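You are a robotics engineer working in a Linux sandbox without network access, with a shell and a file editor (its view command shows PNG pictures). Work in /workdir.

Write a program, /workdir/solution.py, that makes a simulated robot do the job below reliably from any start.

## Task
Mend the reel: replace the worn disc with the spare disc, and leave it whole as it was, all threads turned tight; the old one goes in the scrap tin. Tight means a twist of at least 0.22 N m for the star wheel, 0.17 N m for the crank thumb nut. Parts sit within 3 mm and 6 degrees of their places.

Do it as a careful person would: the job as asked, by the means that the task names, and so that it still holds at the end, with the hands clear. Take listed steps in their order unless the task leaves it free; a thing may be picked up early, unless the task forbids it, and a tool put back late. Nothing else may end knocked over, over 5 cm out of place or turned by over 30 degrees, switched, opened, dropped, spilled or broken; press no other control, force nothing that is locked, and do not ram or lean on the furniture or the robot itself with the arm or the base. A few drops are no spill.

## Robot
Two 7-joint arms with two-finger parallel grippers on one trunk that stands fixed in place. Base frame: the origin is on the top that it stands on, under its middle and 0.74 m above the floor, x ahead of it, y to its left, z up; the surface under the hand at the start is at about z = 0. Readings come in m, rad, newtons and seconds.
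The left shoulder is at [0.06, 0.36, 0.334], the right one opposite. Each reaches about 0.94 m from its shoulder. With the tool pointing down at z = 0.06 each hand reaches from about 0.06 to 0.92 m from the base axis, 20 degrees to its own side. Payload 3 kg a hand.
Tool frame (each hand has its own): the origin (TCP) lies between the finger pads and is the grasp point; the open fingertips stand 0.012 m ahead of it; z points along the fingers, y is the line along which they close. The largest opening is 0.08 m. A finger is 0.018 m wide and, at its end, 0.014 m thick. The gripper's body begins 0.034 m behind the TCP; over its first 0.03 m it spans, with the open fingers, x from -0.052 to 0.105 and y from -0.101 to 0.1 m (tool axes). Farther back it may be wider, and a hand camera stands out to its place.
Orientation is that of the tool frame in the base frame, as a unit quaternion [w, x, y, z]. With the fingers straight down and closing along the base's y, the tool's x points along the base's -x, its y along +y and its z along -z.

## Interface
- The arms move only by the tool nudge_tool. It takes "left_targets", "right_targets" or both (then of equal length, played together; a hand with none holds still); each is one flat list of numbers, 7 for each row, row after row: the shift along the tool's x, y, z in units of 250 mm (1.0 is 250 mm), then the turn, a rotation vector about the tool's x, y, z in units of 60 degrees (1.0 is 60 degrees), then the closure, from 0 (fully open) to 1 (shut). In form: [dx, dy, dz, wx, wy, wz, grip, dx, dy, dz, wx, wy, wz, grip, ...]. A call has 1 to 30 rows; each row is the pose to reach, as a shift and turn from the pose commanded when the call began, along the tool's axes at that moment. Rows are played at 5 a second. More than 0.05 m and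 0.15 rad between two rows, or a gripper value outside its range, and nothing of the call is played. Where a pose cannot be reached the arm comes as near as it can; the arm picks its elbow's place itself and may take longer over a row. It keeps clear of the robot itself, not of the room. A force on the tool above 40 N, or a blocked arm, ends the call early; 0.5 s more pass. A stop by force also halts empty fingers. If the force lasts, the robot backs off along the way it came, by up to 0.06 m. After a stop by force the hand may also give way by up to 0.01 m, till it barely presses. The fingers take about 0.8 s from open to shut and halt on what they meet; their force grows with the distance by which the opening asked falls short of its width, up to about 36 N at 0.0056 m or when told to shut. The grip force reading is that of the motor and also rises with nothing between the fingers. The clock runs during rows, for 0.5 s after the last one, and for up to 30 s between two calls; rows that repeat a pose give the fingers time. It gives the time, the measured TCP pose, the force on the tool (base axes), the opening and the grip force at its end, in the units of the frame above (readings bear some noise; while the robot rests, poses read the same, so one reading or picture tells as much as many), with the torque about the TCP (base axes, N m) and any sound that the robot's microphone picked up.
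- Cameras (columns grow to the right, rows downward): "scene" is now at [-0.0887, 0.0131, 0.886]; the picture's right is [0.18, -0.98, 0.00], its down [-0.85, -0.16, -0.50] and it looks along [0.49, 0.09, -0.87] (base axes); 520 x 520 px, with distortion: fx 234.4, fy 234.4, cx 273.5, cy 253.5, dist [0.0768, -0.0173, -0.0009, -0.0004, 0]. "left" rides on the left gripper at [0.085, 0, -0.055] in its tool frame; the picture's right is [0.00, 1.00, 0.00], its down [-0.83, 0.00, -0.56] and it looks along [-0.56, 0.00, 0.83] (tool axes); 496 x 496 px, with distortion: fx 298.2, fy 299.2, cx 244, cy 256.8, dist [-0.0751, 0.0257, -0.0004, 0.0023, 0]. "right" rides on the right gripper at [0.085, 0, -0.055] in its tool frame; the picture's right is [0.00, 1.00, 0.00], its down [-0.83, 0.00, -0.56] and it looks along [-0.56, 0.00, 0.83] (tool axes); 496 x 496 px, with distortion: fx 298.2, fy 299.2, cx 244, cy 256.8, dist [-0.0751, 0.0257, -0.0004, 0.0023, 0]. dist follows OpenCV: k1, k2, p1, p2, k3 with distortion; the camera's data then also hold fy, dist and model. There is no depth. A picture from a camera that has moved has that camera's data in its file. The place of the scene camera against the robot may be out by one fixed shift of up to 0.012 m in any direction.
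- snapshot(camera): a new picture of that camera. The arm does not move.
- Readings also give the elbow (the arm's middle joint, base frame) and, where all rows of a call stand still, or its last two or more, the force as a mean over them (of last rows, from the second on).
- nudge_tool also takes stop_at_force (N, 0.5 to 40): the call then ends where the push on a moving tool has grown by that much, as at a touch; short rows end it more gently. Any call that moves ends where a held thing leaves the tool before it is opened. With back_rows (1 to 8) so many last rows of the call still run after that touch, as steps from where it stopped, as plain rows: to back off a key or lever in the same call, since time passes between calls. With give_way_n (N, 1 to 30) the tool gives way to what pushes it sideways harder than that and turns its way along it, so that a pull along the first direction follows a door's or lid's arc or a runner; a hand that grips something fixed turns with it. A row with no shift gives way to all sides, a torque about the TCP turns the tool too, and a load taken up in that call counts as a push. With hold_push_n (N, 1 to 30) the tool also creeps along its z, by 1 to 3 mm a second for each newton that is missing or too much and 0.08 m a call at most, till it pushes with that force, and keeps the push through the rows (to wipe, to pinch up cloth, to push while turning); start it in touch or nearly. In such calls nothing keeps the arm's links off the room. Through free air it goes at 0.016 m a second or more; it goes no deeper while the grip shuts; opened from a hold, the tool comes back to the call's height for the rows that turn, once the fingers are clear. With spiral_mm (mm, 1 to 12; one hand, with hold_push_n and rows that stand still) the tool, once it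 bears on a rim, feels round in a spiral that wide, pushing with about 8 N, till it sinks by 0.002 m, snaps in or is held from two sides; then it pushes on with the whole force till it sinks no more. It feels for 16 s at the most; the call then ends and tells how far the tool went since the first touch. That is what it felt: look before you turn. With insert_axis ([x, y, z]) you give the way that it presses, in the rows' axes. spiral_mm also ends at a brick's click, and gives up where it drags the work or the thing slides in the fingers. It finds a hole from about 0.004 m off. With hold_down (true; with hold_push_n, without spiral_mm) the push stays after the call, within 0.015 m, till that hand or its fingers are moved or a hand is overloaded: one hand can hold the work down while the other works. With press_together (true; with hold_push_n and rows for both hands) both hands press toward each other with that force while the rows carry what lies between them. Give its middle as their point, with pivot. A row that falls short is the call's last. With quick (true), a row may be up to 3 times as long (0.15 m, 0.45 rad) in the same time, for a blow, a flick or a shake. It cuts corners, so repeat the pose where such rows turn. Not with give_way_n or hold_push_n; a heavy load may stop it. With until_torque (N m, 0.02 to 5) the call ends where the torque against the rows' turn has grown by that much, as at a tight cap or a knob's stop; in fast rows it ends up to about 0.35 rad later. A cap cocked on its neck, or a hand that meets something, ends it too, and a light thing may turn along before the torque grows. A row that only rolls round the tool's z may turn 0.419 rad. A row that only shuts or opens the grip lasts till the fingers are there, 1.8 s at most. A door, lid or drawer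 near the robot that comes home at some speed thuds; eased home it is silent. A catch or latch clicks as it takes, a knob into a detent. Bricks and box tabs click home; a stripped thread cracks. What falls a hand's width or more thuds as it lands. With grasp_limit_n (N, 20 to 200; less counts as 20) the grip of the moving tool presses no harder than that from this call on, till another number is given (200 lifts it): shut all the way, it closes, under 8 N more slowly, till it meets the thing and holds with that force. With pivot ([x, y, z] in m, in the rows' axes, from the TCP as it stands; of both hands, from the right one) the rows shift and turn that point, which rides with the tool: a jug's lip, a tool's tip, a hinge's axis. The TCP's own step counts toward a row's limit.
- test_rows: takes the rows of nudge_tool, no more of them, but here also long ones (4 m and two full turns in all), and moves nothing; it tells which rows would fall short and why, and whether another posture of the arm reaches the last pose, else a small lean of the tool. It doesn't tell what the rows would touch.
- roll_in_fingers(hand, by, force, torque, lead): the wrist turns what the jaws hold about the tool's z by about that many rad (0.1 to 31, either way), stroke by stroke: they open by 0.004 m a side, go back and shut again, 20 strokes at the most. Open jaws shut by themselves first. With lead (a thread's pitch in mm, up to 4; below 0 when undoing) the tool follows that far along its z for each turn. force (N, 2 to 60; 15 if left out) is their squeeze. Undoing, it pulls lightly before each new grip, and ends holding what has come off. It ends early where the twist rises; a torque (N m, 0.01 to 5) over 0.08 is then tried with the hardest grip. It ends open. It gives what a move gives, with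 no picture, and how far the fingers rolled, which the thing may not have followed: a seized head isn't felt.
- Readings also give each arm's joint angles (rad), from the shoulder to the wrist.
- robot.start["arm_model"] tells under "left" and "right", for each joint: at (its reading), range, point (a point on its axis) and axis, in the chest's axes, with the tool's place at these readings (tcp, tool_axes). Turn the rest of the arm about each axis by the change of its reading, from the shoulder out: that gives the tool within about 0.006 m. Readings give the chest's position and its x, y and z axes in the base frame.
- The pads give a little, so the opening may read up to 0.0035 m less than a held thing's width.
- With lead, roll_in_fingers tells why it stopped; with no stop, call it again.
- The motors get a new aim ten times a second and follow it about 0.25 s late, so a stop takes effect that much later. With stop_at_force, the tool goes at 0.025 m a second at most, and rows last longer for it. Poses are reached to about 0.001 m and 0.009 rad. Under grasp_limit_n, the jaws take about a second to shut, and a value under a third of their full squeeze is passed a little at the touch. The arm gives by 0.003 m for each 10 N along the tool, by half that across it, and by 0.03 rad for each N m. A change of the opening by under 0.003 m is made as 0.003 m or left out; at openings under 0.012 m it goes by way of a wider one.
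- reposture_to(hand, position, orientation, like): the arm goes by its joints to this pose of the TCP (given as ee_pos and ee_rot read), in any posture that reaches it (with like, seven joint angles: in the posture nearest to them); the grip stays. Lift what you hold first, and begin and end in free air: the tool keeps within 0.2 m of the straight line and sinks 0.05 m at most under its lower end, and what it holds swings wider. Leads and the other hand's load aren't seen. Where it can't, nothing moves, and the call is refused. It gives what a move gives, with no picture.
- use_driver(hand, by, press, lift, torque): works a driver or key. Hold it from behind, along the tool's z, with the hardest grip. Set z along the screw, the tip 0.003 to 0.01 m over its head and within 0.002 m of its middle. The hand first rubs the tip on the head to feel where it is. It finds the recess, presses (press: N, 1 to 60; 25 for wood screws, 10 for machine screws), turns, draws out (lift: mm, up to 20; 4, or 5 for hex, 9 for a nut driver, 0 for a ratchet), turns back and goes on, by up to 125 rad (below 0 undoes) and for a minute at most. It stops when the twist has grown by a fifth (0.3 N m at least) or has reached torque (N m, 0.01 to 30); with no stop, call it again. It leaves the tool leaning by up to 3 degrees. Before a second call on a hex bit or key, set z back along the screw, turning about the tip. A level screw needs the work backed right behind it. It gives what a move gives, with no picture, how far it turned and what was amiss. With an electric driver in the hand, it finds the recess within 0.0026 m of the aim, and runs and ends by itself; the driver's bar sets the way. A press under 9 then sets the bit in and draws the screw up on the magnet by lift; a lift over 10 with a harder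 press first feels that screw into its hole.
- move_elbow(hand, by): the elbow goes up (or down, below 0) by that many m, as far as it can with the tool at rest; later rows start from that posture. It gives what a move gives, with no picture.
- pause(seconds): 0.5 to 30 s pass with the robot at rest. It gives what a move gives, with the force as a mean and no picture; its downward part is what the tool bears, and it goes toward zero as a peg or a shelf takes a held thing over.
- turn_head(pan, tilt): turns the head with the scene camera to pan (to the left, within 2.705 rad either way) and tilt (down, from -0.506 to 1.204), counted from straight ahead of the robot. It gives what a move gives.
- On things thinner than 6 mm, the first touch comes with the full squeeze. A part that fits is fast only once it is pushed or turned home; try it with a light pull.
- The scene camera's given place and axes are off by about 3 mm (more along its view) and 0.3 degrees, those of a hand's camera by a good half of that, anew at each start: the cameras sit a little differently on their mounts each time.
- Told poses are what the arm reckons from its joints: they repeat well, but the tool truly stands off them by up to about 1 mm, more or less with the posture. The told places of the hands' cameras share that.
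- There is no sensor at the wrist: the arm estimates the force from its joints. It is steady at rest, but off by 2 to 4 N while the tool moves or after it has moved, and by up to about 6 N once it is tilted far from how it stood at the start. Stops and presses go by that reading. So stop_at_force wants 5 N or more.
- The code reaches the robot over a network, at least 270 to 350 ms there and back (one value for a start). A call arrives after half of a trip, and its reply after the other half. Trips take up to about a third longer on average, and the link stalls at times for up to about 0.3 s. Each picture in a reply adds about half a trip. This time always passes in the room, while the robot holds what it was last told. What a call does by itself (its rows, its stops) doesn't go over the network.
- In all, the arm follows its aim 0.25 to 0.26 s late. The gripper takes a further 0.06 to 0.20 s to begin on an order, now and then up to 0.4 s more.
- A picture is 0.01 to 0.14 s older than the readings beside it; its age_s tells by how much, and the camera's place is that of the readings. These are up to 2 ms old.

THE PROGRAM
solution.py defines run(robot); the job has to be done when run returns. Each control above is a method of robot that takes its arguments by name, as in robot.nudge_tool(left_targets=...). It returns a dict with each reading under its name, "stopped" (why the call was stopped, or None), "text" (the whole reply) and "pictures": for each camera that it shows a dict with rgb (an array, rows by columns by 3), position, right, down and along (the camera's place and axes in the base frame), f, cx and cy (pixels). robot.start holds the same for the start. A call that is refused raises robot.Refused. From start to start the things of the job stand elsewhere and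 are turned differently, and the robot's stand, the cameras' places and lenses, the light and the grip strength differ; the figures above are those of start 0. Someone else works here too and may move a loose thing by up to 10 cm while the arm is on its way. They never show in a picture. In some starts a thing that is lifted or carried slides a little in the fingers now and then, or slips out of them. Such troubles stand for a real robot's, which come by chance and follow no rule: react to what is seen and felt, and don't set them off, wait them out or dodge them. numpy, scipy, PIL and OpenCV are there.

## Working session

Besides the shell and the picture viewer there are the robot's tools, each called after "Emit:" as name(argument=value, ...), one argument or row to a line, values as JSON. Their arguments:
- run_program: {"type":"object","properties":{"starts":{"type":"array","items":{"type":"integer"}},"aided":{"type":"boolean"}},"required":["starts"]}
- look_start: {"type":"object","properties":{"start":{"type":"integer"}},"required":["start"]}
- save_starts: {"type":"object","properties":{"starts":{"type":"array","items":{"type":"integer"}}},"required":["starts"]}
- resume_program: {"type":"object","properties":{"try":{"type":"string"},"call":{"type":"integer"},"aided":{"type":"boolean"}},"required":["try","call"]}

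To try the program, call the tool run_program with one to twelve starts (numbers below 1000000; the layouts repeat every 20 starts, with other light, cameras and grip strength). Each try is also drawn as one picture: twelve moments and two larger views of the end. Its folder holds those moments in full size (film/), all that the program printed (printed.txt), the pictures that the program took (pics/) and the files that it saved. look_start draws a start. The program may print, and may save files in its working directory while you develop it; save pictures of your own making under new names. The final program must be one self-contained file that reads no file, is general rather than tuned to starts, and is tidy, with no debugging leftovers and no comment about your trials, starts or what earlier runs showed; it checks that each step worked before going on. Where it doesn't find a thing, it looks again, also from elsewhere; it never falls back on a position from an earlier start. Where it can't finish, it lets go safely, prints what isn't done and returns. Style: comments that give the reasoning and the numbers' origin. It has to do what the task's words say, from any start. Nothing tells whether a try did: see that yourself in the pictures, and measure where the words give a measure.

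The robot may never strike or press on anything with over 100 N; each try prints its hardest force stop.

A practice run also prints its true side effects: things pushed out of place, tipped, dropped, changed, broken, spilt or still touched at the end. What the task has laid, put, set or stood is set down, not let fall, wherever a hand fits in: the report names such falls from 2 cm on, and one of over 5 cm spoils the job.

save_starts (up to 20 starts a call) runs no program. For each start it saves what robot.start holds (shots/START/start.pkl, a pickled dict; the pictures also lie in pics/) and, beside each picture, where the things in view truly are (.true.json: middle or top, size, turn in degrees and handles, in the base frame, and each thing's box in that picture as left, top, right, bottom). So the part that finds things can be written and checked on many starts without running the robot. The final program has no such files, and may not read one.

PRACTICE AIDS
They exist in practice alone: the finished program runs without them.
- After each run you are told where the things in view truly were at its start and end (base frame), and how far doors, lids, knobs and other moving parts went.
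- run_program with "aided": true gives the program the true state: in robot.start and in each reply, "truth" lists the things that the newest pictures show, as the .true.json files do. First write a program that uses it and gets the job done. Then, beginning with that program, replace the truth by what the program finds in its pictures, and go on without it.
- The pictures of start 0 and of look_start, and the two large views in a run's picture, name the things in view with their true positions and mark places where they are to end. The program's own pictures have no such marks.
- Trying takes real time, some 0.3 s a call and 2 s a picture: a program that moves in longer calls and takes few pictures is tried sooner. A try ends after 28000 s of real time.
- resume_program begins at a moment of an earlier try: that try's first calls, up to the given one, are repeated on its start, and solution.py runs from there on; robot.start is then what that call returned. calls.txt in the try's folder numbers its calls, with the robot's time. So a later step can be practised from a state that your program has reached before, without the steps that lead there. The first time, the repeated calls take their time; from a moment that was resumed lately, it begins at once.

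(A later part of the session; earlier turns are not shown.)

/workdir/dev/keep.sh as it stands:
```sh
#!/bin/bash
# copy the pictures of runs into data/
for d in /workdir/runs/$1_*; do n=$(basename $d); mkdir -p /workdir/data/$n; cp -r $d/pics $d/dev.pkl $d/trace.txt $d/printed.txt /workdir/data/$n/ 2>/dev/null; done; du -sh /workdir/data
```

Emit:
run_program(
  starts=[110,112,113,116,117,102,107,109,114,115,118,119],
  aided=true,
)

```text
start 110: the program ran to its end; ended at 1370 s after 645 calls; force stops 2, the hardest at 40 N; side effects: none; picture: runs/040_start110/film.png
truly, at the start (base frame, m): spare disc middle [0.258, -0.078, 0.005], turned 153.0 degrees; drag cover middle [0.352, 0.1, 0.115], turned -90.0 degrees; reel crank middle [0.352, 0.087, 0.18], turned -90.0 degrees; star wheel middle [0.352, 0.098, 0.154], turned -90.0 degrees; crank thumb nut middle [0.352, 0.1, 0.177], turned -90.0 degrees; troll scrap top [0.387, -0.055, 0.004], turned 122.0 degrees; leaflet middle [0.62, 0.169, 0.133], turned -94.0 degrees
truly, at the end (base frame, m): drag cover middle [0.352, 0.1, 0.115], turned -89.0 degrees; reel crank middle [0.352, 0.087, 0.18], turned -90.0 degrees; star wheel middle [0.35, 0.101, 0.154], turned 138.0 degrees; crank thumb nut middle [0.352, 0.1, 0.177], turned -21.0 degrees; worn disc middle [0.396, -0.052, 0.009], turned 0.0 degrees; troll scrap top [0.387, -0.055, 0.004], turned 122.0 degrees; scrap tin middle [0.387, -0.055, 0.014], turned 122.0 degrees; leaflet middle [0.62, 0.169, 0.133], turned -94.0 degrees
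shaft [351.92  99.46   0.  ] crank -90.1 {'spare disc': 'err [ 0.5 -1.1  0. ] 0.0 tilt 0'}
Setback: the arm was stopped in row 13 (right hand): the force on the tool passed its limit at 40 N (the readings are from after the stop); the commanded pose is now the measured one
  at ['1 remove crank c150 t287 sp0'] call 165
  recovered 184 {}
  twist star wheel 0.78 to seat 0 call 471
The star wheel is tight at 0.78 N m.
  twist thumb nut 0.14 to seat 0 call 613
  twist thumb nut 0.30 to seat 0 call 618
  twist thumb nut 0.53 to seat 0 call 632
The thumb nut is tight at 0.53 N m.
The reel is mended, and the worn disc is in the tin.
END ['15 None None c636 t1358 sp4'] calls 645 t 1370.2 cpu 86 elbow y -0.386 shaft [351.81  99.58] low {'leaflet': 0.54, 'thumb nut': 0.34, 'crank': 0.34, 'scrap tin': 0.45, 'spare disc': 0.41, 'star wheel': 0.37, 'sleeve': 0.43, 'cover': 0.41, 'pressure plate': 0.51, 'worn disc': 0.57}

start 112: the program ran to its end; ended at 1478 s after 647 calls; force stops 0; side effects: none; picture: runs/040_start112/film.png
truly, at the start (base frame, m): spare disc middle [0.414, 0.0, 0.005], turned -119.0 degrees; drag cover middle [0.352, 0.2, 0.115], turned -90.0 degrees; reel crank middle [0.352, 0.187, 0.18], turned -90.0 degrees; star wheel middle [0.352, 0.198, 0.154], turned -90.0 degrees; crank thumb nut middle [0.352, 0.2, 0.177], turned -90.0 degrees; troll scrap top [0.247, -0.135, 0.004], turned -29.0 degrees; leaflet middle [0.622, 0.323, 0.133], turned -97.0 degrees
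truly, at the end (base frame, m): drag cover middle [0.352, 0.2, 0.115], turned -90.0 degrees; reel crank middle [0.352, 0.187, 0.18], turned -90.0 degrees; star wheel middle [0.35, 0.201, 0.154], turned 145.0 degrees; crank thumb nut middle [0.352, 0.2, 0.177], turned -17.0 degrees; worn disc middle [0.247, -0.133, 0.009], turned 150.0 degrees; troll scrap top [0.247, -0.135, 0.004], turned -29.0 degrees; scrap tin middle [0.247, -0.135, 0.014], turned -29.0 degrees
shaft [352.4  200.28   0.  ] crank -90.0 {'spare disc': 'err [ 0.5 -1.   0. ] -0.0 tilt 0'}
Setback: the fingers met something over the spare disc
  at ['8 fit spare disc c307 t732 sp1'] call 315
    find crank snap 30 score 0.05 moved [-13.5  -0. ] 22.8 err [ 74.2 -37.7   0. ] 23.1 tilt 0
    likeliest crank snap 32 z 0.48 [[0.54, 0.54], [0.35, 0.35], [0.35, 0.31]] [ 0.41 -0.36] err [ 0.8 -0.3  0. ] -0.6 tilt 0
    likeliest crank snap 33 z 0.30 [[0.65], [0.26], [0.24]] [ 0.54 -0.43] err [ 0.3 -0.   0. ] -0.1 tilt 0
  recovered 333 {}
  twist star wheel 0.72 to seat 0 call 480
The star wheel is tight at 0.72 N m.
  twist thumb nut 0.22 to seat 0 call 621
  twist thumb nut 0.60 to seat 0 call 634
The thumb nut is tight at 0.60 N m.
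The reel is mended, and the worn disc is in the tin.
END ['16 None None c638 t1465 sp1'] calls 647 t 1477.6 cpu 221 elbow y -0.3669 shaft [352.15 199.88] low {'leaflet': 0.73, 'thumb nut': 0.33, 'crank': 0.31, 'star wheel': 0.37, 'sleeve': 0.3, 'cover': 0.4, 'pressure plate': 0.41, 'worn disc': 0.59, 'scrap tin': 0.48, 'spare disc': 0.46}

start 113: the program ran to its end; ended at 1440 s after 629 calls; force stops 0; side effects: none; picture: runs/040_start113/film.png
truly, at the start (base frame, m): spare disc middle [0.32, -0.103, 0.005], turned -94.0 degrees; drag cover middle [0.352, 0.1, 0.115], turned -90.0 degrees; reel crank middle [0.352, 0.087, 0.18], turned -90.0 degrees; star wheel middle [0.352, 0.098, 0.154], turned -90.0 degrees; crank thumb nut middle [0.352, 0.1, 0.177], turned -90.0 degrees; troll scrap top [0.443, -0.056, 0.004], turned 98.0 degrees; leaflet middle [0.657, 0.139, 0.133], turned -89.0 degrees
truly, at the end (base frame, m): drag cover middle [0.352, 0.1, 0.115], turned -89.0 degrees; spacer sleeve middle [0.352, 0.101, 0.141], turned -82.0 degrees; reel crank middle [0.352, 0.087, 0.18], turned -90.0 degrees; star wheel middle [0.35, 0.101, 0.154], turned 140.0 degrees; crank thumb nut middle [0.352, 0.1, 0.177], turned -16.0 degrees; worn disc middle [0.432, -0.057, 0.009], turned 157.0 degrees; troll scrap top [0.443, -0.056, 0.004], turned 98.0 degrees; scrap tin middle [0.443, -0.056, 0.014], turned 98.0 degrees; leaflet middle [0.657, 0.139, 0.133], turned -89.0 degrees
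shaft [351.54 100.22   0.  ] crank -89.8 {'spare disc': 'err [-0.5 -0.4  0. ] -0.0 tilt 0'}
  twist star wheel 0.80 to seat 0 call 465
The star wheel is tight at 0.80 N m.
  twist thumb nut 0.15 to seat 0 call 606
  twist thumb nut 0.19 to seat 0 call 611
  twist thumb nut 0.35 to seat 0 call 616
The thumb nut is tight at 0.35 N m.
The reel is mended, and the worn disc is in the tin.
END ['16 None None c620 t1425 sp6'] calls 629 t 1439.9 cpu 91 elbow y -0.373 shaft [351.73 100.13] low {'leaflet': 0.74, 'thumb nut': 0.34, 'crank': 0.33, 'star wheel': 0.32, 'sleeve': 0.31, 'cover': 0.46, 'pressure plate': 0.55, 'worn disc': 0.61, 'scrap tin': 0.45, 'spare disc': 0.4}

start 116: the program ran to its end; ended at 1557 s after 675 calls; force stops 1, the hardest at 43 N; side effects: none; picture: runs/040_start116/film.png
truly, at the start (base frame, m): spare disc middle [0.276, 0.002, 0.005], turned -100.0 degrees; drag cover middle [0.302, 0.15, 0.115], turned -90.0 degrees; reel crank middle [0.302, 0.137, 0.18], turned -90.0 degrees; star wheel middle [0.302, 0.148, 0.154], turned -90.0 degrees; crank thumb nut middle [0.302, 0.15, 0.177], turned -90.0 degrees; troll scrap top [0.409, -0.123, 0.004], turned -114.0 degrees; leaflet middle [0.521, 0.271, 0.133], turned -87.0 degrees
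truly, at the end (base frame, m): drag cover middle [0.302, 0.15, 0.115], turned -80.0 degrees; reel crank middle [0.302, 0.137, 0.18], turned -90.0 degrees; star wheel middle [0.303, 0.152, 0.154], turned 76.0 degrees; crank thumb nut middle [0.302, 0.15, 0.177], turned -21.0 degrees; worn disc middle [0.408, -0.122, 0.009], turned -92.0 degrees; troll scrap top [0.409, -0.123, 0.004], turned -114.0 degrees; scrap tin middle [0.409, -0.123, 0.014], turned -114.0 degrees
shaft [302.51 150.54   0.  ] crank -90.3 {'spare disc': 'err [-0.9  1.2  0. ] -0.0 tilt 0'}
  SLIP 245 [ 0.58  -0.24   0.048] nudge_tool
Setback: a part slipped out of the fingers
  at ['3 remove sleeve c231 t550 sp0'] call 245
    likeliest sleeve snap 20 z 0.30 [[0.6, 0.14], [0.22, 0.16]] [-0.02  0.24] err [-1.1  1.   0. ] 0.0 tilt 0
    likeliest sleeve snap 21 z 0.20 [[0.76], [0.17]] [0.21 0.3 ] err [-0.7  0.2  0. ] 0.0 tilt 0
  recovered 263 {}
  SLIP 311 [0.305 0.15  0.167] nudge_tool
Setback: a part slipped out of the fingers
  at ['6 remove worn disc c301 t726 sp2'] call 311
    likeliest worn disc snap 28 z 0.48 [[0.25, 0.25]]  true [0.302 0.15  0.096]
  recovered 327 {}
  REFUSED reposture_to it found no way there; nothing moved
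  twist star wheel 0.43 to seat 0 call 507
  twist star wheel 0.70 to seat 0 call 511
The star wheel is tight at 0.70 N m.
  twist thumb nut 0.20 to seat 0 call 651
  twist thumb nut 0.19 to seat 0 call 656
  twist thumb nut 0.36 to seat 0 call 661
The thumb nut is tight at 0.36 N m.
The reel is mended, and the worn disc is in the tin.
END ['17 None None c665 t1543 sp7'] calls 674 t 1557.0 cpu 99 elbow y -0.477 shaft [303.19 149.48] low {'leaflet': 0.64, 'thumb nut': 0.34, 'crank': 0.32, 'star wheel': 0.31, 'sleeve': 0.34, 'scrap tin': 0.45, 'spare disc': 0.4, 'cover': 0.42, 'pressure plate': 0.38, 'worn disc': 0.53}

start 117: the program ran to its end; ended at 1593 s after 714 calls; force stops 2, the hardest at 40 N; side effects: none; picture: runs/040_start117/film.png
truly, at the start (base frame, m): spare disc middle [0.719, -0.126, 0.005], turned 104.0 degrees; drag cover middle [0.55, 0.002, 0.115], turned 0.0 degrees; spacer sleeve middle [0.55, 0.002, 0.141], turned 0.0 degrees; reel crank middle [0.563, 0.002, 0.18], turned 0.0 degrees; star wheel middle [0.552, 0.002, 0.154], turned 0.0 degrees; crank thumb nut middle [0.55, 0.002, 0.177], turned 0.0 degrees; troll scrap top [0.712, 0.086, 0.004], turned -172.0 degrees; leaflet middle [0.53, 0.306, 0.133], turned 4.0 degrees
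truly, at the end (base frame, m): spare disc middle [0.55, 0.002, 0.101], turned 78.0 degrees; drag cover middle [0.551, 0.002, 0.115], turned -12.0 degrees; spacer sleeve middle [0.551, 0.002, 0.141], turned -157.0 degrees; reel crank middle [0.563, 0.002, 0.18], turned 0.0 degrees; star wheel middle [0.548, 0.002, 0.154], turned -169.0 degrees; crank thumb nut middle [0.55, 0.002, 0.177], turned 95.0 degrees; worn disc middle [0.714, 0.087, 0.009], turned 143.0 degrees; troll scrap top [0.712, 0.086, 0.004], turned -172.0 degrees; scrap tin middle [0.712, 0.086, 0.014], turned -172.0 degrees; leaflet middle [0.53, 0.306, 0.133], turned 4.0 degrees
shaft [549.45   2.7    0.  ] crank 0.1 {'spare disc': 'err [0.7 0.  0. ] 0.0 tilt 0'}
  SLIP 246 [ 0.46  -0.14   0.029] nudge_tool
Setback: a part slipped out of the fingers
  at ['3 remove sleeve c232 t544 sp0'] call 246
    likeliest sleeve snap 20 z 0.30 [[0.69, 0.09], [0.2, 0.16]] [0.09 0.25] err [0.7 0.2 0. ] -0.0 tilt 0
    likeliest sleeve snap 21 z 0.20 [[0.82], [0.19]] [0.06 0.31] err [0.7 0.2 0. ] -0.0 tilt 0
  recovered 264 {}
  SLIP 290 [0.549 0.004 0.204] nudge_tool
Setback: a part slipped out of the fingers
  at ['5 remove pressure plate c282 t657 sp0'] call 290
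    likeliest pressure plate snap 26 z 0.48 [[0.17, 0.16]]  true [0.55  0.002 0.105]
  recovered 306 {}
  SLIP 317 [ 0.378 -0.072  0.061] nudge_tool
Setback: a part slipped out of the fingers
  at ['6 remove pressure plate c306 t708 sp0'] call 317
    likeliest pressure plate snap 31 z 0.48 [[0.57, 0.15]] [ 0.53 -0.43] err [ 0.8 -1.3  0. ] -0.0 tilt 0
    likeliest pressure plate snap 32 z 0.30 [[0.65]] [ 0.55 -0.43] err [ 1.1 -0.3  0. ] -0.0 tilt 0
  recovered 333 {}
Setback: the star wheel slid in the fingers
  at ['13 fit star wheel c445 t1006 sp2'] call 463
Setback: the arm was stopped in row 13 (right hand): the force on the tool passed its limit at 40 N (the readings are from after the stop); the commanded pose is now the measured one
  at ['13 fit star wheel c445 t1006 sp2'] call 470
Setback: the arm was stopped in row 13 (right hand): the force on the tool passed its limit at 40 N (the readings are from after the stop); the commanded pose is now the measured one
  at ['13 fit star wheel c445 t1006 sp2'] call 476
  recovered 492 {}
  twist star wheel 0.76 to seat 0 call 555
The star wheel is tight at 0.76 N m.
  twist thumb nut 0.18 to seat 0 call 696
  twist thumb nut 0.38 to seat 0 call 701
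The thumb nut is tight at 0.38 N m.
The reel is mended, and the worn disc is in the tin.
END ['17 None None c705 t1580 sp3'] calls 714 t 1592.4 cpu 104 elbow y -0.399 shaft [549.95   2.5 ] low {'leaflet': 0.58, 'thumb nut': 0.35, 'crank': 0.33, 'star wheel': 0.35, 'sleeve': 0.33, 'scrap tin': 0.47, 'spare disc': 0.39, 'cover': 0.47, 'pressure plate': 0.57, 'worn disc': 0.61}

start 102: the program ran to its end; ended at 1434 s after 630 calls; force stops 0; side effects: none; picture: runs/040_start102/film.png
truly, at the start (base frame, m): spare disc middle [0.554, -0.118, 0.005], turned -75.0 degrees; drag cover middle [0.55, 0.002, 0.115], turned 0.0 degrees; spacer sleeve middle [0.55, 0.002, 0.141], turned 0.0 degrees; reel crank middle [0.563, 0.002, 0.18], turned 0.0 degrees; star wheel middle [0.552, 0.002, 0.154], turned 0.0 degrees; crank thumb nut middle [0.55, 0.002, 0.177], turned 0.0 degrees; troll scrap top [0.753, -0.048, 0.004], turned 172.0 degrees; leaflet middle [0.465, 0.312, 0.133], turned 3.0 degrees
truly, at the end (base frame, m): drag cover middle [0.55, 0.002, 0.115], turned -10.0 degrees; spacer sleeve middle [0.55, 0.003, 0.141], turned 0.0 degrees; reel crank middle [0.563, 0.002, 0.18], turned 0.0 degrees; star wheel middle [0.548, 0.002, 0.154], turned -170.0 degrees; crank thumb nut middle [0.55, 0.002, 0.177], turned 90.0 degrees; worn disc middle [0.754, -0.047, 0.009], turned 126.0 degrees; troll scrap top [0.753, -0.048, 0.004], turned 172.0 degrees; scrap tin middle [0.753, -0.048, 0.014], turned 172.0 degrees; leaflet middle [0.465, 0.312, 0.133], turned 3.0 degrees
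shaft [550.24   1.49   0.  ] crank -0.2 {'spare disc': 'err [ 0.1 -1.5  0. ] -0.0 tilt 0'}
  twist star wheel 0.54 to seat 0 call 469
The star wheel is tight at 0.54 N m.
  twist thumb nut 0.16 to seat 0 call 610
  twist thumb nut 0.34 to seat 0 call 617
The thumb nut is tight at 0.34 N m.
The reel is mended, and the worn disc is in the tin.
END ['15 None None c621 t1421 sp6'] calls 630 t 1433.7 cpu 88 elbow y -0.399 shaft [550.27   1.48] low {'leaflet': 0.53, 'thumb nut': 0.31, 'crank': 0.34, 'star wheel': 0.3, 'sleeve': 0.4, 'cover': 0.43, 'pressure plate': 0.58, 'worn disc': 0.55, 'scrap tin': 0.51, 'spare disc': 0.43}

start 107: the program ran to its end; ended at 1652 s after 713 calls; force stops 0; side effects: none; picture: runs/040_start107/film.png
truly, at the start (base frame, m): spare disc middle [0.272, 0.026, 0.005], turned 23.0 degrees; drag cover middle [0.352, 0.1, 0.115], turned -90.0 degrees; reel crank middle [0.352, 0.087, 0.18], turned -90.0 degrees; star wheel middle [0.352, 0.098, 0.154], turned -90.0 degrees; crank thumb nut middle [0.352, 0.1, 0.177], turned -90.0 degrees; troll scrap top [0.256, -0.161, 0.004], turned -147.0 degrees; leaflet middle [0.62, 0.01, 0.133], turned -75.0 degrees
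truly, at the end (base frame, m): drag cover middle [0.352, 0.1, 0.115], turned 150.0 degrees; reel crank middle [0.352, 0.087, 0.18], turned -90.0 degrees; star wheel middle [0.351, 0.102, 0.154], turned 124.0 degrees; crank thumb nut middle [0.352, 0.1, 0.177], turned -24.0 degrees; worn disc middle [0.254, -0.159, 0.009], turned 101.0 degrees; troll scrap top [0.256, -0.161, 0.004], turned -147.0 degrees; scrap tin middle [0.256, -0.161, 0.014], turned -147.0 degrees; leaflet middle [0.62, 0.01, 0.133], turned -75.0 degrees
shaft [352.18  99.91   0.  ] crank -90.1 {'spare disc': 'err [-0.2 -0.4  0. ] -0.0 tilt 0'}
  SLIP 161 [ 0.445 -0.166  0.058] nudge_tool
Setback: a part slipped out of the fingers
  at ['1 remove crank c150 t322 sp0'] call 161
    find thumb nut snap 13 score 0.23 moved [ 19.6 -17.6] 0.0 err [ 19.1 -18.3   0. ] -0.0 tilt 0
    likeliest crank snap 15 z 0.48 [[0.54, 0.43], [0.45, 0.44], [0.45, 0.44]] [ 0.46 -0.39] err [-0.9  0.7  0. ] -0.5 tilt 0
    likeliest crank snap 16 z 0.30 [[0.61], [0.23], [0.23]] [ 0.38 -0.39] err [-0.6  0.3  0. ] -0.3 tilt 0
  recovered 177 {}
Setback: the spare disc does not go down the shaft
  at ['11 fit spare disc c330 t823 sp2'] call 362
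    find thumb nut snap 39 score 0.23 moved [-9.4  3. ] 0.0 err [-10.    4.2   0. ] -0.0 tilt 0
  recovered 387 {}
  twist star wheel 0.00 to seat 0 call 540
  twist star wheel 0.69 to seat 0 call 544
The star wheel is tight at 0.69 N m.
  twist thumb nut 0.37 to seat 0 call 685
  twist thumb nut 0.51 to seat 0 call 700
The thumb nut is tight at 0.51 N m.
The reel is mended, and the worn disc is in the tin.
END ['19 None None c704 t1639 sp9'] calls 713 t 1652.0 cpu 192 elbow y -0.4341 shaft [351.94  99.91] low {'leaflet': 0.66, 'thumb nut': 0.33, 'crank': 0.39, 'scrap tin': 0.48, 'spare disc': 0.42, 'star wheel': 0.39, 'sleeve': 0.31, 'cover': 0.44, 'pressure plate': 0.53, 'worn disc': 0.58}

start 109: the program ran to its end; ended at 1481 s after 661 calls; force stops 0; side effects: none; picture: runs/040_start109/film.png
truly, at the start (base frame, m): spare disc middle [0.332, 0.005, 0.005], turned -41.0 degrees; drag cover middle [0.302, 0.15, 0.115], turned -90.0 degrees; reel crank middle [0.302, 0.137, 0.18], turned -90.0 degrees; star wheel middle [0.302, 0.148, 0.154], turned -90.0 degrees; crank thumb nut middle [0.302, 0.15, 0.177], turned -90.0 degrees; troll scrap top [0.378, -0.116, 0.004], turned -75.0 degrees; leaflet middle [0.572, 0.197, 0.133], turned -86.0 degrees
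truly, at the end (base frame, m): spare disc middle [0.301, 0.15, 0.101], turned -81.0 degrees; drag cover middle [0.302, 0.15, 0.115], turned 120.0 degrees; spacer sleeve middle [0.302, 0.15, 0.141], turned 19.0 degrees; reel crank middle [0.302, 0.137, 0.18], turned -90.0 degrees; star wheel middle [0.303, 0.152, 0.154], turned 74.0 degrees; crank thumb nut middle [0.302, 0.15, 0.177], turned -6.0 degrees; worn disc middle [0.367, -0.118, 0.009], turned -52.0 degrees; troll scrap top [0.378, -0.116, 0.004], turned -75.0 degrees; scrap tin middle [0.378, -0.116, 0.014], turned -75.0 degrees; leaflet middle [0.572, 0.197, 0.133], turned -86.0 degrees
shaft [301.4  150.86   0.  ] crank -89.8 {'spare disc': 'err [-1.7  0.6  0. ] -0.0 tilt 0'}
    find cover snap 42 score 0.03 moved [ 0.2 -0.1] 0.0 err [ 18.9 -59.4   0. ] -0.0 tilt 0
Setback: the cover is not where it was
  at ['10 fit cover c368 t872 sp1'] call 374
    find star wheel snap 43 score 0.04 moved [-17.4 -13.6] -13.6 err [-18.3 -12.8   0. ] -12.8 tilt 0
    find cover snap 43 score 0.06 moved [-2.1 -3.4] 0.0 err [ 16.7 -62.8   0. ] -0.0 tilt 0
    find cover snap 44 score 0.05 moved [9.7 4. ] 0.0 err [ 28.5 -55.4   0. ] -0.0 tilt 0
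    find cover snap 45 score 0.05 moved [15.4  4.8] 0.0 err [ 34.1 -54.6   0. ] -0.0 tilt 0
    likeliest cover snap 46 z 0.48 [[0.49, 0.49], [0.38, 0.35]] [-0.08 -0.53] err [-1.2  1.7  0. ] -0.0 tilt 0
    likeliest cover snap 47 z 0.30 [[0.66], [0.22]] [-0.46 -0.71] err [-0.2  0.5  0. ] -0.0 tilt 0
  recovered 392 {}
  twist star wheel 0.80 to seat 0 call 498
The star wheel is tight at 0.80 N m.
  twist thumb nut 0.23 to seat 0 call 639
  twist thumb nut 0.42 to seat 0 call 648
The thumb nut is tight at 0.42 N m.
The reel is mended, and the worn disc is in the tin.
END ['16 None None c652 t1468 sp1'] calls 661 t 1481.3 cpu 118 elbow y -0.401 shaft [301.34 150.16] low {'leaflet': 0.6, 'thumb nut': 0.33, 'crank': 0.37, 'star wheel': 0.38, 'sleeve': 0.35, 'cover': 0.44, 'pressure plate': 0.58, 'worn disc': 0.43, 'scrap tin': 0.44, 'spare disc': 0.38}

start 114: the program ran to its end; ended at 1411 s after 629 calls; force stops 0; side effects: none; picture: runs/040_start114/film.png
truly, at the start (base frame, m): spare disc middle [0.745, 0.009, 0.005], turned -89.0 degrees; drag cover middle [0.55, 0.002, 0.115], turned 0.0 degrees; spacer sleeve middle [0.55, 0.002, 0.141], turned 0.0 degrees; reel crank middle [0.563, 0.002, 0.18], turned 0.0 degrees; star wheel middle [0.552, 0.002, 0.154], turned 0.0 degrees; crank thumb nut middle [0.55, 0.002, 0.177], turned 0.0 degrees; troll scrap top [0.879, -0.131, 0.004], turned 176.0 degrees; leaflet middle [0.546, 0.27, 0.133], turned -7.0 degrees
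truly, at the end (base frame, m): spare disc middle [0.551, 0.002, 0.101], turned 125.0 degrees; drag cover middle [0.551, 0.002, 0.115], turned 10.0 degrees; spacer sleeve middle [0.55, 0.002, 0.141], turned -81.0 degrees; reel crank middle [0.563, 0.002, 0.18], turned 0.0 degrees; star wheel middle [0.548, 0.002, 0.154], turned -169.0 degrees; crank thumb nut middle [0.55, 0.002, 0.177], turned 69.0 degrees; worn disc middle [0.881, -0.13, 0.009], turned 111.0 degrees; troll scrap top [0.879, -0.131, 0.004], turned 176.0 degrees; scrap tin middle [0.879, -0.131, 0.014], turned 176.0 degrees
shaft [549.56   1.45   0.  ] crank 0.0 {'spare disc': 'err [ 0.3 -0.7  0. ] -0.0 tilt 0'}
  twist star wheel 0.76 to seat 0 call 456
The star wheel is tight at 0.76 N m.
  twist thumb nut 0.27 to seat 0 call 597
  twist thumb nut 0.17 to seat 0 call 602
  twist thumb nut 0.55 to seat 0 call 616
The thumb nut is tight at 0.55 N m.
The reel is mended, and the worn disc is in the tin.
END ['15 None None c620 t1397 sp1'] calls 629 t 1410.8 cpu 81 elbow y -0.395 shaft [550.33   1.55] low {'leaflet': 0.71, 'thumb nut': 0.33, 'crank': 0.41, 'star wheel': 0.3, 'sleeve': 0.42, 'cover': 0.45, 'pressure plate': 0.62, 'worn disc': 0.51, 'scrap tin': 0.47, 'spare disc': 0.43}

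start 115: the program ran to its end; ended at 1579 s after 720 calls; force stops 0; side effects: none; picture: runs/040_start115/film.png
truly, at the start (base frame, m): spare disc middle [0.667, 0.029, 0.005], turned 87.0 degrees; drag cover middle [0.55, 0.002, 0.115], turned 0.0 degrees; spacer sleeve middle [0.55, 0.002, 0.141], turned 0.0 degrees; reel crank middle [0.563, 0.002, 0.18], turned 0.0 degrees; star wheel middle [0.552, 0.002, 0.154], turned 0.0 degrees; crank thumb nut middle [0.55, 0.002, 0.177], turned 0.0 degrees; troll scrap top [0.601, -0.104, 0.004], turned -156.0 degrees; leaflet middle [0.589, 0.256, 0.133], turned -16.0 degrees; scrap tin middle [0.601, -0.104, 0.014], turned -156.0 degrees
truly, at the end (base frame, m): spare disc middle [0.551, 0.002, 0.101], turned -83.0 degrees; drag cover middle [0.55, 0.002, 0.115], turned 150.0 degrees; spacer sleeve middle [0.55, 0.001, 0.141], turned -83.0 degrees; reel crank middle [0.563, 0.002, 0.18], turned 0.0 degrees; star wheel middle [0.548, 0.002, 0.154], turned -169.0 degrees; crank thumb nut middle [0.55, 0.002, 0.177], turned 66.0 degrees; worn disc middle [0.596, -0.093, 0.009], turned 165.0 degrees; troll scrap top [0.601, -0.104, 0.004], turned -156.0 degrees; scrap tin middle [0.601, -0.104, 0.014], turned -156.0 degrees; leaflet middle [0.589, 0.256, 0.133], turned -16.0 degrees
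shaft [549.31   1.91   0.  ] crank -0.2 {'spare disc': 'err [ 1.5 -1.3  0. ] 0.0 tilt 0'}
  SLIP 410 [ 0.518 -0.167  0.06 ] nudge_tool
Setback: a part slipped out of the fingers
  at ['11 fit sleeve c396 t907 sp1'] call 410
    likeliest sleeve snap 51 z 0.30 [[0.08, 0.06], [0.28, 0.04]]  true [ 0.5   -0.185  0.   ]
    likeliest sleeve snap 52 z 0.30 [[0.1, 0.08], [0.26, 0.26]]  true [ 0.5   -0.185  0.   ]
    likeliest sleeve snap 53 z 0.30 [[0.51, 0.13], [0.28, 0.18]] [-0.37  0.4 ] err [-0.4 -0.3  0. ] -0.0 tilt 180
    likeliest sleeve snap 54 z 0.20 [[0.82], [0.17]] [0.07 0.19] err [ 0.5 -0.7  0. ] -0.0 tilt 180
  recovered 435 {'spacer sleeve': ([0.5, -0.185, 0.008], 180)}
Setback: the star wheel sits awry in the fingers
  at ['13 fit star wheel c456 t1010 sp1'] call 474
  recovered 489 {'spacer sleeve': ([0.55, 0.001, 0.141], 180)}
  twist star wheel 0.73 to seat 0 call 549
The star wheel is tight at 0.73 N m.
  twist thumb nut 0.30 to seat 0 call 687
  twist thumb nut 0.19 to seat 0 call 692
  twist thumb nut 0.43 to seat 0 call 707
The thumb nut is tight at 0.43 N m.
The reel is mended, and the worn disc is in the tin.
END ['17 None None c711 t1564 sp1'] calls 720 t 1578.6 cpu 103 elbow y -0.4359 shaft [550.08   1.81] low {'leaflet': 0.59, 'thumb nut': 0.35, 'crank': 0.4, 'star wheel': 0.4, 'sleeve': 0.27, 'cover': 0.49, 'pressure plate': 0.54, 'worn disc': 0.54, 'scrap tin': 0.47, 'spare disc': 0.38}

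start 118: the program ran to its end; ended at 1149 s after 481 calls; force stops 0; side effects: none; picture: runs/040_start118/film.png
truly, at the start (base frame, m): spare disc middle [0.313, -0.058, 0.005], turned 117.0 degrees; drag cover middle [0.302, 0.05, 0.115], turned -90.0 degrees; reel crank middle [0.302, 0.037, 0.18], turned -90.0 degrees; star wheel middle [0.302, 0.048, 0.154], turned -90.0 degrees; crank thumb nut middle [0.302, 0.05, 0.177], turned -90.0 degrees; troll scrap top [0.172, 0.004, 0.004], turned 115.0 degrees; leaflet middle [0.577, 0.157, 0.133], turned -106.0 degrees
truly, at the end (base frame, m): drag cover middle [0.302, 0.05, 0.115], turned -90.0 degrees; reel crank middle [0.529, -0.269, 0.019], turned -140.0 degrees; star wheel middle [0.3, 0.051, 0.154], turned 147.0 degrees; crank thumb nut middle [0.54, -0.141, 0.008], turned 64.0 degrees; worn disc middle [0.184, 0.005, 0.009], turned -41.0 degrees; troll scrap top [0.172, 0.004, 0.004], turned 115.0 degrees; scrap tin middle [0.172, 0.004, 0.014], turned 115.0 degrees; leaflet middle [0.577, 0.157, 0.133], turned -106.0 degrees
shaft [301.86  51.15   0.  ] crank -89.9 {'spare disc': 'err [-0.5  0.1  0. ] 0.0 tilt 0'}
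  twist star wheel 0.83 to seat 0 call 470
The star wheel is tight at 0.83 N m.
Setback: the hand cannot get at the crank
  at ['14 fit crank c473 t1128 sp3'] call 474
Setback: the hand cannot get over the bench
  at ['14 fit crank c473 t1128 sp3'] call 475
Setback: the hand cannot get over the bench
  at ['14 fit crank c473 t1128 sp3'] call 476
Setback: the hand cannot get over the bench
  at ['14 fit crank c473 t1128 sp3'] call 477
Setback: the hand cannot get over the bench
  at ['14 fit crank c473 t1128 sp3'] call 478
Setback: the hand cannot get over the bench
  at ['14 fit crank c473 t1128 sp3'] call 479
Stopped, as the hand cannot get over the bench. Not in place: crank, thumb nut.
END ['14 fit crank c473 t1128 sp3'] calls 481 t 1148.7 cpu 110 elbow y -0.425 shaft [302.02  50.25] low {'leaflet': 0.62, 'thumb nut': 0.35, 'crank': 0.29, 'star wheel': 0.4, 'sleeve': 0.33, 'cover': 0.45, 'pressure plate': 0.56, 'worn disc': 0.55, 'scrap tin': 0.5, 'spare disc': 0.44}

start 119: the program ran to its end; ended at 1707 s after 759 calls; force stops 0; side effects: none; picture: runs/040_start119/film.png
truly, at the start (base frame, m): spare disc middle [0.425, -0.081, 0.005], turned 88.0 degrees; drag cover middle [0.352, 0.1, 0.115], turned -90.0 degrees; reel crank middle [0.352, 0.087, 0.18], turned -90.0 degrees; star wheel middle [0.352, 0.098, 0.154], turned -90.0 degrees; crank thumb nut middle [0.352, 0.1, 0.177], turned -90.0 degrees; troll scrap top [0.313, -0.13, 0.004], turned 4.0 degrees; leaflet middle [0.614, 0.1, 0.133], turned -78.0 degrees
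truly, at the end (base frame, m): spare disc middle [0.352, 0.1, 0.101], turned -173.0 degrees; drag cover middle [0.352, 0.1, 0.115], turned -134.0 degrees; reel crank middle [0.352, 0.087, 0.18], turned -90.0 degrees; star wheel middle [0.35, 0.101, 0.154], turned 141.0 degrees; crank thumb nut middle [0.352, 0.1, 0.177], turned -10.0 degrees; worn disc middle [0.313, -0.131, 0.009], turned -109.0 degrees; troll scrap top [0.313, -0.13, 0.004], turned 4.0 degrees; scrap tin middle [0.313, -0.13, 0.014], turned 4.0 degrees; leaflet middle [0.614, 0.1, 0.133], turned -78.0 degrees
    find crank snap 5 score 0.10 moved [ 1.6 -3.6] -104.0 err [-4.1  4.8  0. ] -14.0 tilt 0
shaft [350.66  99.89   0.  ] crank -90.2 {'spare disc': 'err [-0.2  1.3  0. ] 0.0 tilt 0'}
Setback: the spare disc does not go down the shaft
  at ['8 fit spare disc c306 t717 sp2'] call 338
  recovered 360 {}
Setback: the spare disc does not go down the shaft
  at ['9 fit spare disc c360 t851 sp8'] call 391
  recovered 413 {}
  twist star wheel 0.72 to seat 0 call 562
The star wheel is tight at 0.72 N m.
Setback: the crank slid in the fingers
  at ['15 fit crank c565 t1356 sp15'] call 582
  recovered 600 {}
  twist thumb nut 0.23 to seat 0 call 736
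  twist thumb nut 0.22 to seat 0 call 741
  twist thumb nut 0.25 to seat 0 call 746
The thumb nut is tight at 0.25 N m.
The reel is mended, and the worn disc is in the tin.
END ['18 None None c750 t1694 sp15'] calls 759 t 1707.3 cpu 117 elbow y -0.3812 shaft [351.99 100.16] low {'leaflet': 0.68, 'thumb nut': 0.29, 'crank': 0.2, 'star wheel': 0.34, 'sleeve': 0.3, 'cover': 0.4, 'pressure plate': 0.47, 'worn disc': 0.59, 'scrap tin': 0.51, 'spare disc': 0.31}
```

```bash
cd /workdir && dev/keep.sh 040 && cp -r src src_040 && sed -n '/^150 /,/^186 /p' data/040_start110/trace.txt | cut -c1-260
```

```text
996M	/workdir/data
150 remove/set_down/sight/look snapshot 11
    find thumb nut snap 11 score 0.66 moved [-0.1  0.1] 0.0 err [ 0.6 -0.5  0. ] -0.0 tilt 0
STEP 1 remove crank c150 t287 sp0 shaft [352.16  99.4 ]
151 t290 go_over/swing/rise/move p 260.2 199.8 340.2 h 0.1 F -1.8 -0.6 -0.9 Tz -0.17 w 33.0 ff 0.0 q 0.81 0.15 0.45 1.87 -0.07 1.13 -1.87  
152 t292 grip_on_reel/go_to_reel/go_over/swing/swing p 352.6 99.1 340.0 h 269.8 F -3.1 0.7 -0.6 Tz -0.13 w 33.0 ff 0.0 q 0.70 -0.02 0.30 2.06 0.01 1.09 -0.57  
153 grip_on_reel/go_to_reel/go_over/swing/can_follow test_rows every row is in reach
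154 t295 remove/grip_on_reel/move p 352.3 99.6 220.5 h -89.8 F -0.7 -1.2 -1.1 Tz -0.07 w 33.0 ff 0.1  
155 t296 remove/grip_on_reel/jaws p 352.3 99.6 220.6 h -89.8 F -0.8 -1.2 -1.1 Tz -0.07 w 35.9 ff 0.1  
156 t299 remove/grip_on_reel/feel p 352.6 99.5 174.8 h -89.8 F -0.6 -0.5 0.7 Tz -0.25 w 35.9 ff 0.1  
157 t301 remove/grip_on_reel/close_on/jaws p 352.6 99.5 174.9 h -89.8 F -0.4 -0.5 0.9 Tz -0.25 w 21.6 ff 35.0  
158 t303 remove/lift_off/feel p 352.2 99.4 204.1 h -89.8 F -0.4 -1.1 -4.4 Tz -0.17 w 21.6 ff 35.2  
159 remove/off_in_grip/look snapshot 12
    find crank snap 12 score 0.34 moved [ 0.3 -0.9] -0.1 err [ 0.4 -1.   0.2] 0.0 tilt 0
160 set_down/go_over/glide/glide/can_follow test_rows every row is in reach
161 t313 set_down/go_over/glide/glide p 520.0 -160.2 58.1 h 186.1 F -1.3 -0.3 -2.3 Tz -0.14 w 21.6 ff 35.0  
162 t315 set_down/go_over/glide/glide p 520.2 -159.5 58.7 h 140.4 F -2.0 1.2 -1.4 Tz -0.1 w 21.6 ff 34.8  
163 t316 set_down/go_over/glide/glide/swing p 520.3 -159.9 58.7 h 139.8 F -0.8 1.1 -0.6 Tz -0.19 w 21.6 ff 35.4 q 0.84 0.43 -0.37 2.36 0.40 0.40 0.82  
164 t317 remove/set_down/move p 520.4 -160.0 58.8 h 139.8 F -0.6 0.5 0.0 Tz -0.21 w 21.6 ff 35.4  
165 t321 remove/set_down/lower/feel p 520.1 -160.0 14.1 h 139.8 F -0.4 -0.2 0.8 Tz -0.26 w 21.6 ff 34.9 ol passed its limit at 40 N (the readings are from after the stop); the commanded pose is now the measured one 
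TROUBLE the arm was stopped in row 13 (right hand): the force on the tool passed its limit at 40 N (the readings are from after the stop); the commanded pose is now the measured one
166 t324 recover/recover/get_clear/feel p 519.6 -159.6 73.9 h 139.8 F -0.1 0.2 -3.0 Tz 0.02 w 21.6 ff 34.5  
167 set_down/go_over/glide/glide/can_follow test_rows every row is in reach
168 t336 set_down/go_over/glide/glide p 639.7 -159.8 59.4 h -79.9 F -0.4 1.4 -2.5 Tz -0.16 w 21.6 ff 34.7  
169 t338 set_down/go_over/glide/glide/swing p 639.6 -159.8 59.3 h -79.9 F -0.5 1.3 -2.4 Tz -0.16 w 21.6 ff 35.3 q 0.25 0.61 0.08 1.96 -0.09 0.57 -1.35  
170 t339 recover/recover/set_down/move p 639.6 -159.9 59.3 h -79.9 F -0.4 1.3 -2.4 Tz -0.17 w 21.6 ff 34.9  
171 t342 recover/set_down/lower/feel p 640.6 -159.8 13.9 h -79.9 F -0.5 0.9 0.3 Tz -0.26 w 21.6 ff 34.8 l changed by as much as was asked; the commanded pose now lies on the row's line, as far along as the tool got 
172 t344 recover/set_down/let_go/jaws p 640.5 -159.8 13.8 h -79.9 F -0.8 0.4 -0.1 Tz -0.27 w 35.6 ff 0.1  
173 t345 recover/recover/set_down/move p 640.0 -159.6 63.9 h -79.9 F -2.0 -0.5 -1.4 Tz -0.2 w 35.6 ff 0.1  
174 recover/recover/set_down/sight/look snapshot 13
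    find crank snap 13 score 0.58 moved [ 0.4 -0.9] -0.2 err [ 0.1 -1.1  0. ] -0.0 tilt 0
175 t349 go_over/swing/rise/move p 640.2 -159.9 340.7 h -80.0 F -1.4 -1.0 -1.5 Tz -0.07 w 35.6 ff 0.0 q 0.20 0.20 0.15 1.80 -0.04 1.15 -1.39  
176 t352 look_down/look_from/go_over/swing/swing p 421.2 -36.1 347.4 h 210.1 F -1.3 -0.7 -2.5 Tz -0.03 w 35.6 ff 0.1 q 0.65 0.18 0.05 1.76 0.09 1.78 0.16  
177 look_down/look_from/go_over/swing/can_follow test_rows every row is in reach
178 recover/take_stock/look_down/look_from/look snapshot 14
    find scrap tin snap 14 score 0.68 moved [ 0.  -0.4] 0.0 err [-0.2 -1.3  0. ] -0.3 tilt None
    find spare disc snap 14 score 0.52 moved [-0.5 -0.5] 0.0 err [ 0.1 -1.5  0. ] 0.0 tilt 0
179 t355 look_down/look_from/go_over/swing/swing p 299.5 201.2 346.5 h 180.1 F -0.8 -0.2 -1.2 Tz -0.24 w 35.6 ff 0.1 q 0.97 0.37 0.04 1.54 0.48 1.57 0.93  
180 look_down/look_from/go_over/swing/can_follow test_rows every row is in reach
181 recover/take_stock/look_down/look_from/look snapshot 15
    find thumb nut snap 15 score 0.62 moved [ 0.4 -0.4] 0.0 err [ 1.1 -0.9  0. ] -0.0 tilt 0
182 t360 look_down/look_from/go_over/swing/swing p 641.3 -121.8 347.2 h -89.9 F -1.5 -0.2 -4.1 Tz -0.3 w 35.6 ff 0.1 q 0.56 0.43 -0.02 1.46 -0.49 1.58 -0.95  
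183 look_down/look_from/go_over/swing/can_follow test_rows every row is in reach
184 recover/take_stock/look_down/look_from/look snapshot 16
    find crank snap 16 score 0.56 moved [ 0.4 -0.7] 0.0 err [ 0.6 -1.7  0. ] -0.0 tilt 0
STEP 2 remove star wheel c184 t360 sp0 shaft [352.16  99.4 ]
185 t364 take_hold/go_to_reel/go_over/swing/swing p 352.5 103.5 340.1 h 174.6 F -0.8 -1.7 -0.9 Tz -0.25 w 35.6 ff 0.0 q 0.86 -0.00 0.15 2.05 -0.00 1.09 1.10  
186 take_hold/go_to_reel/go_over/swing/can_follow test_rows every row is in reach
```

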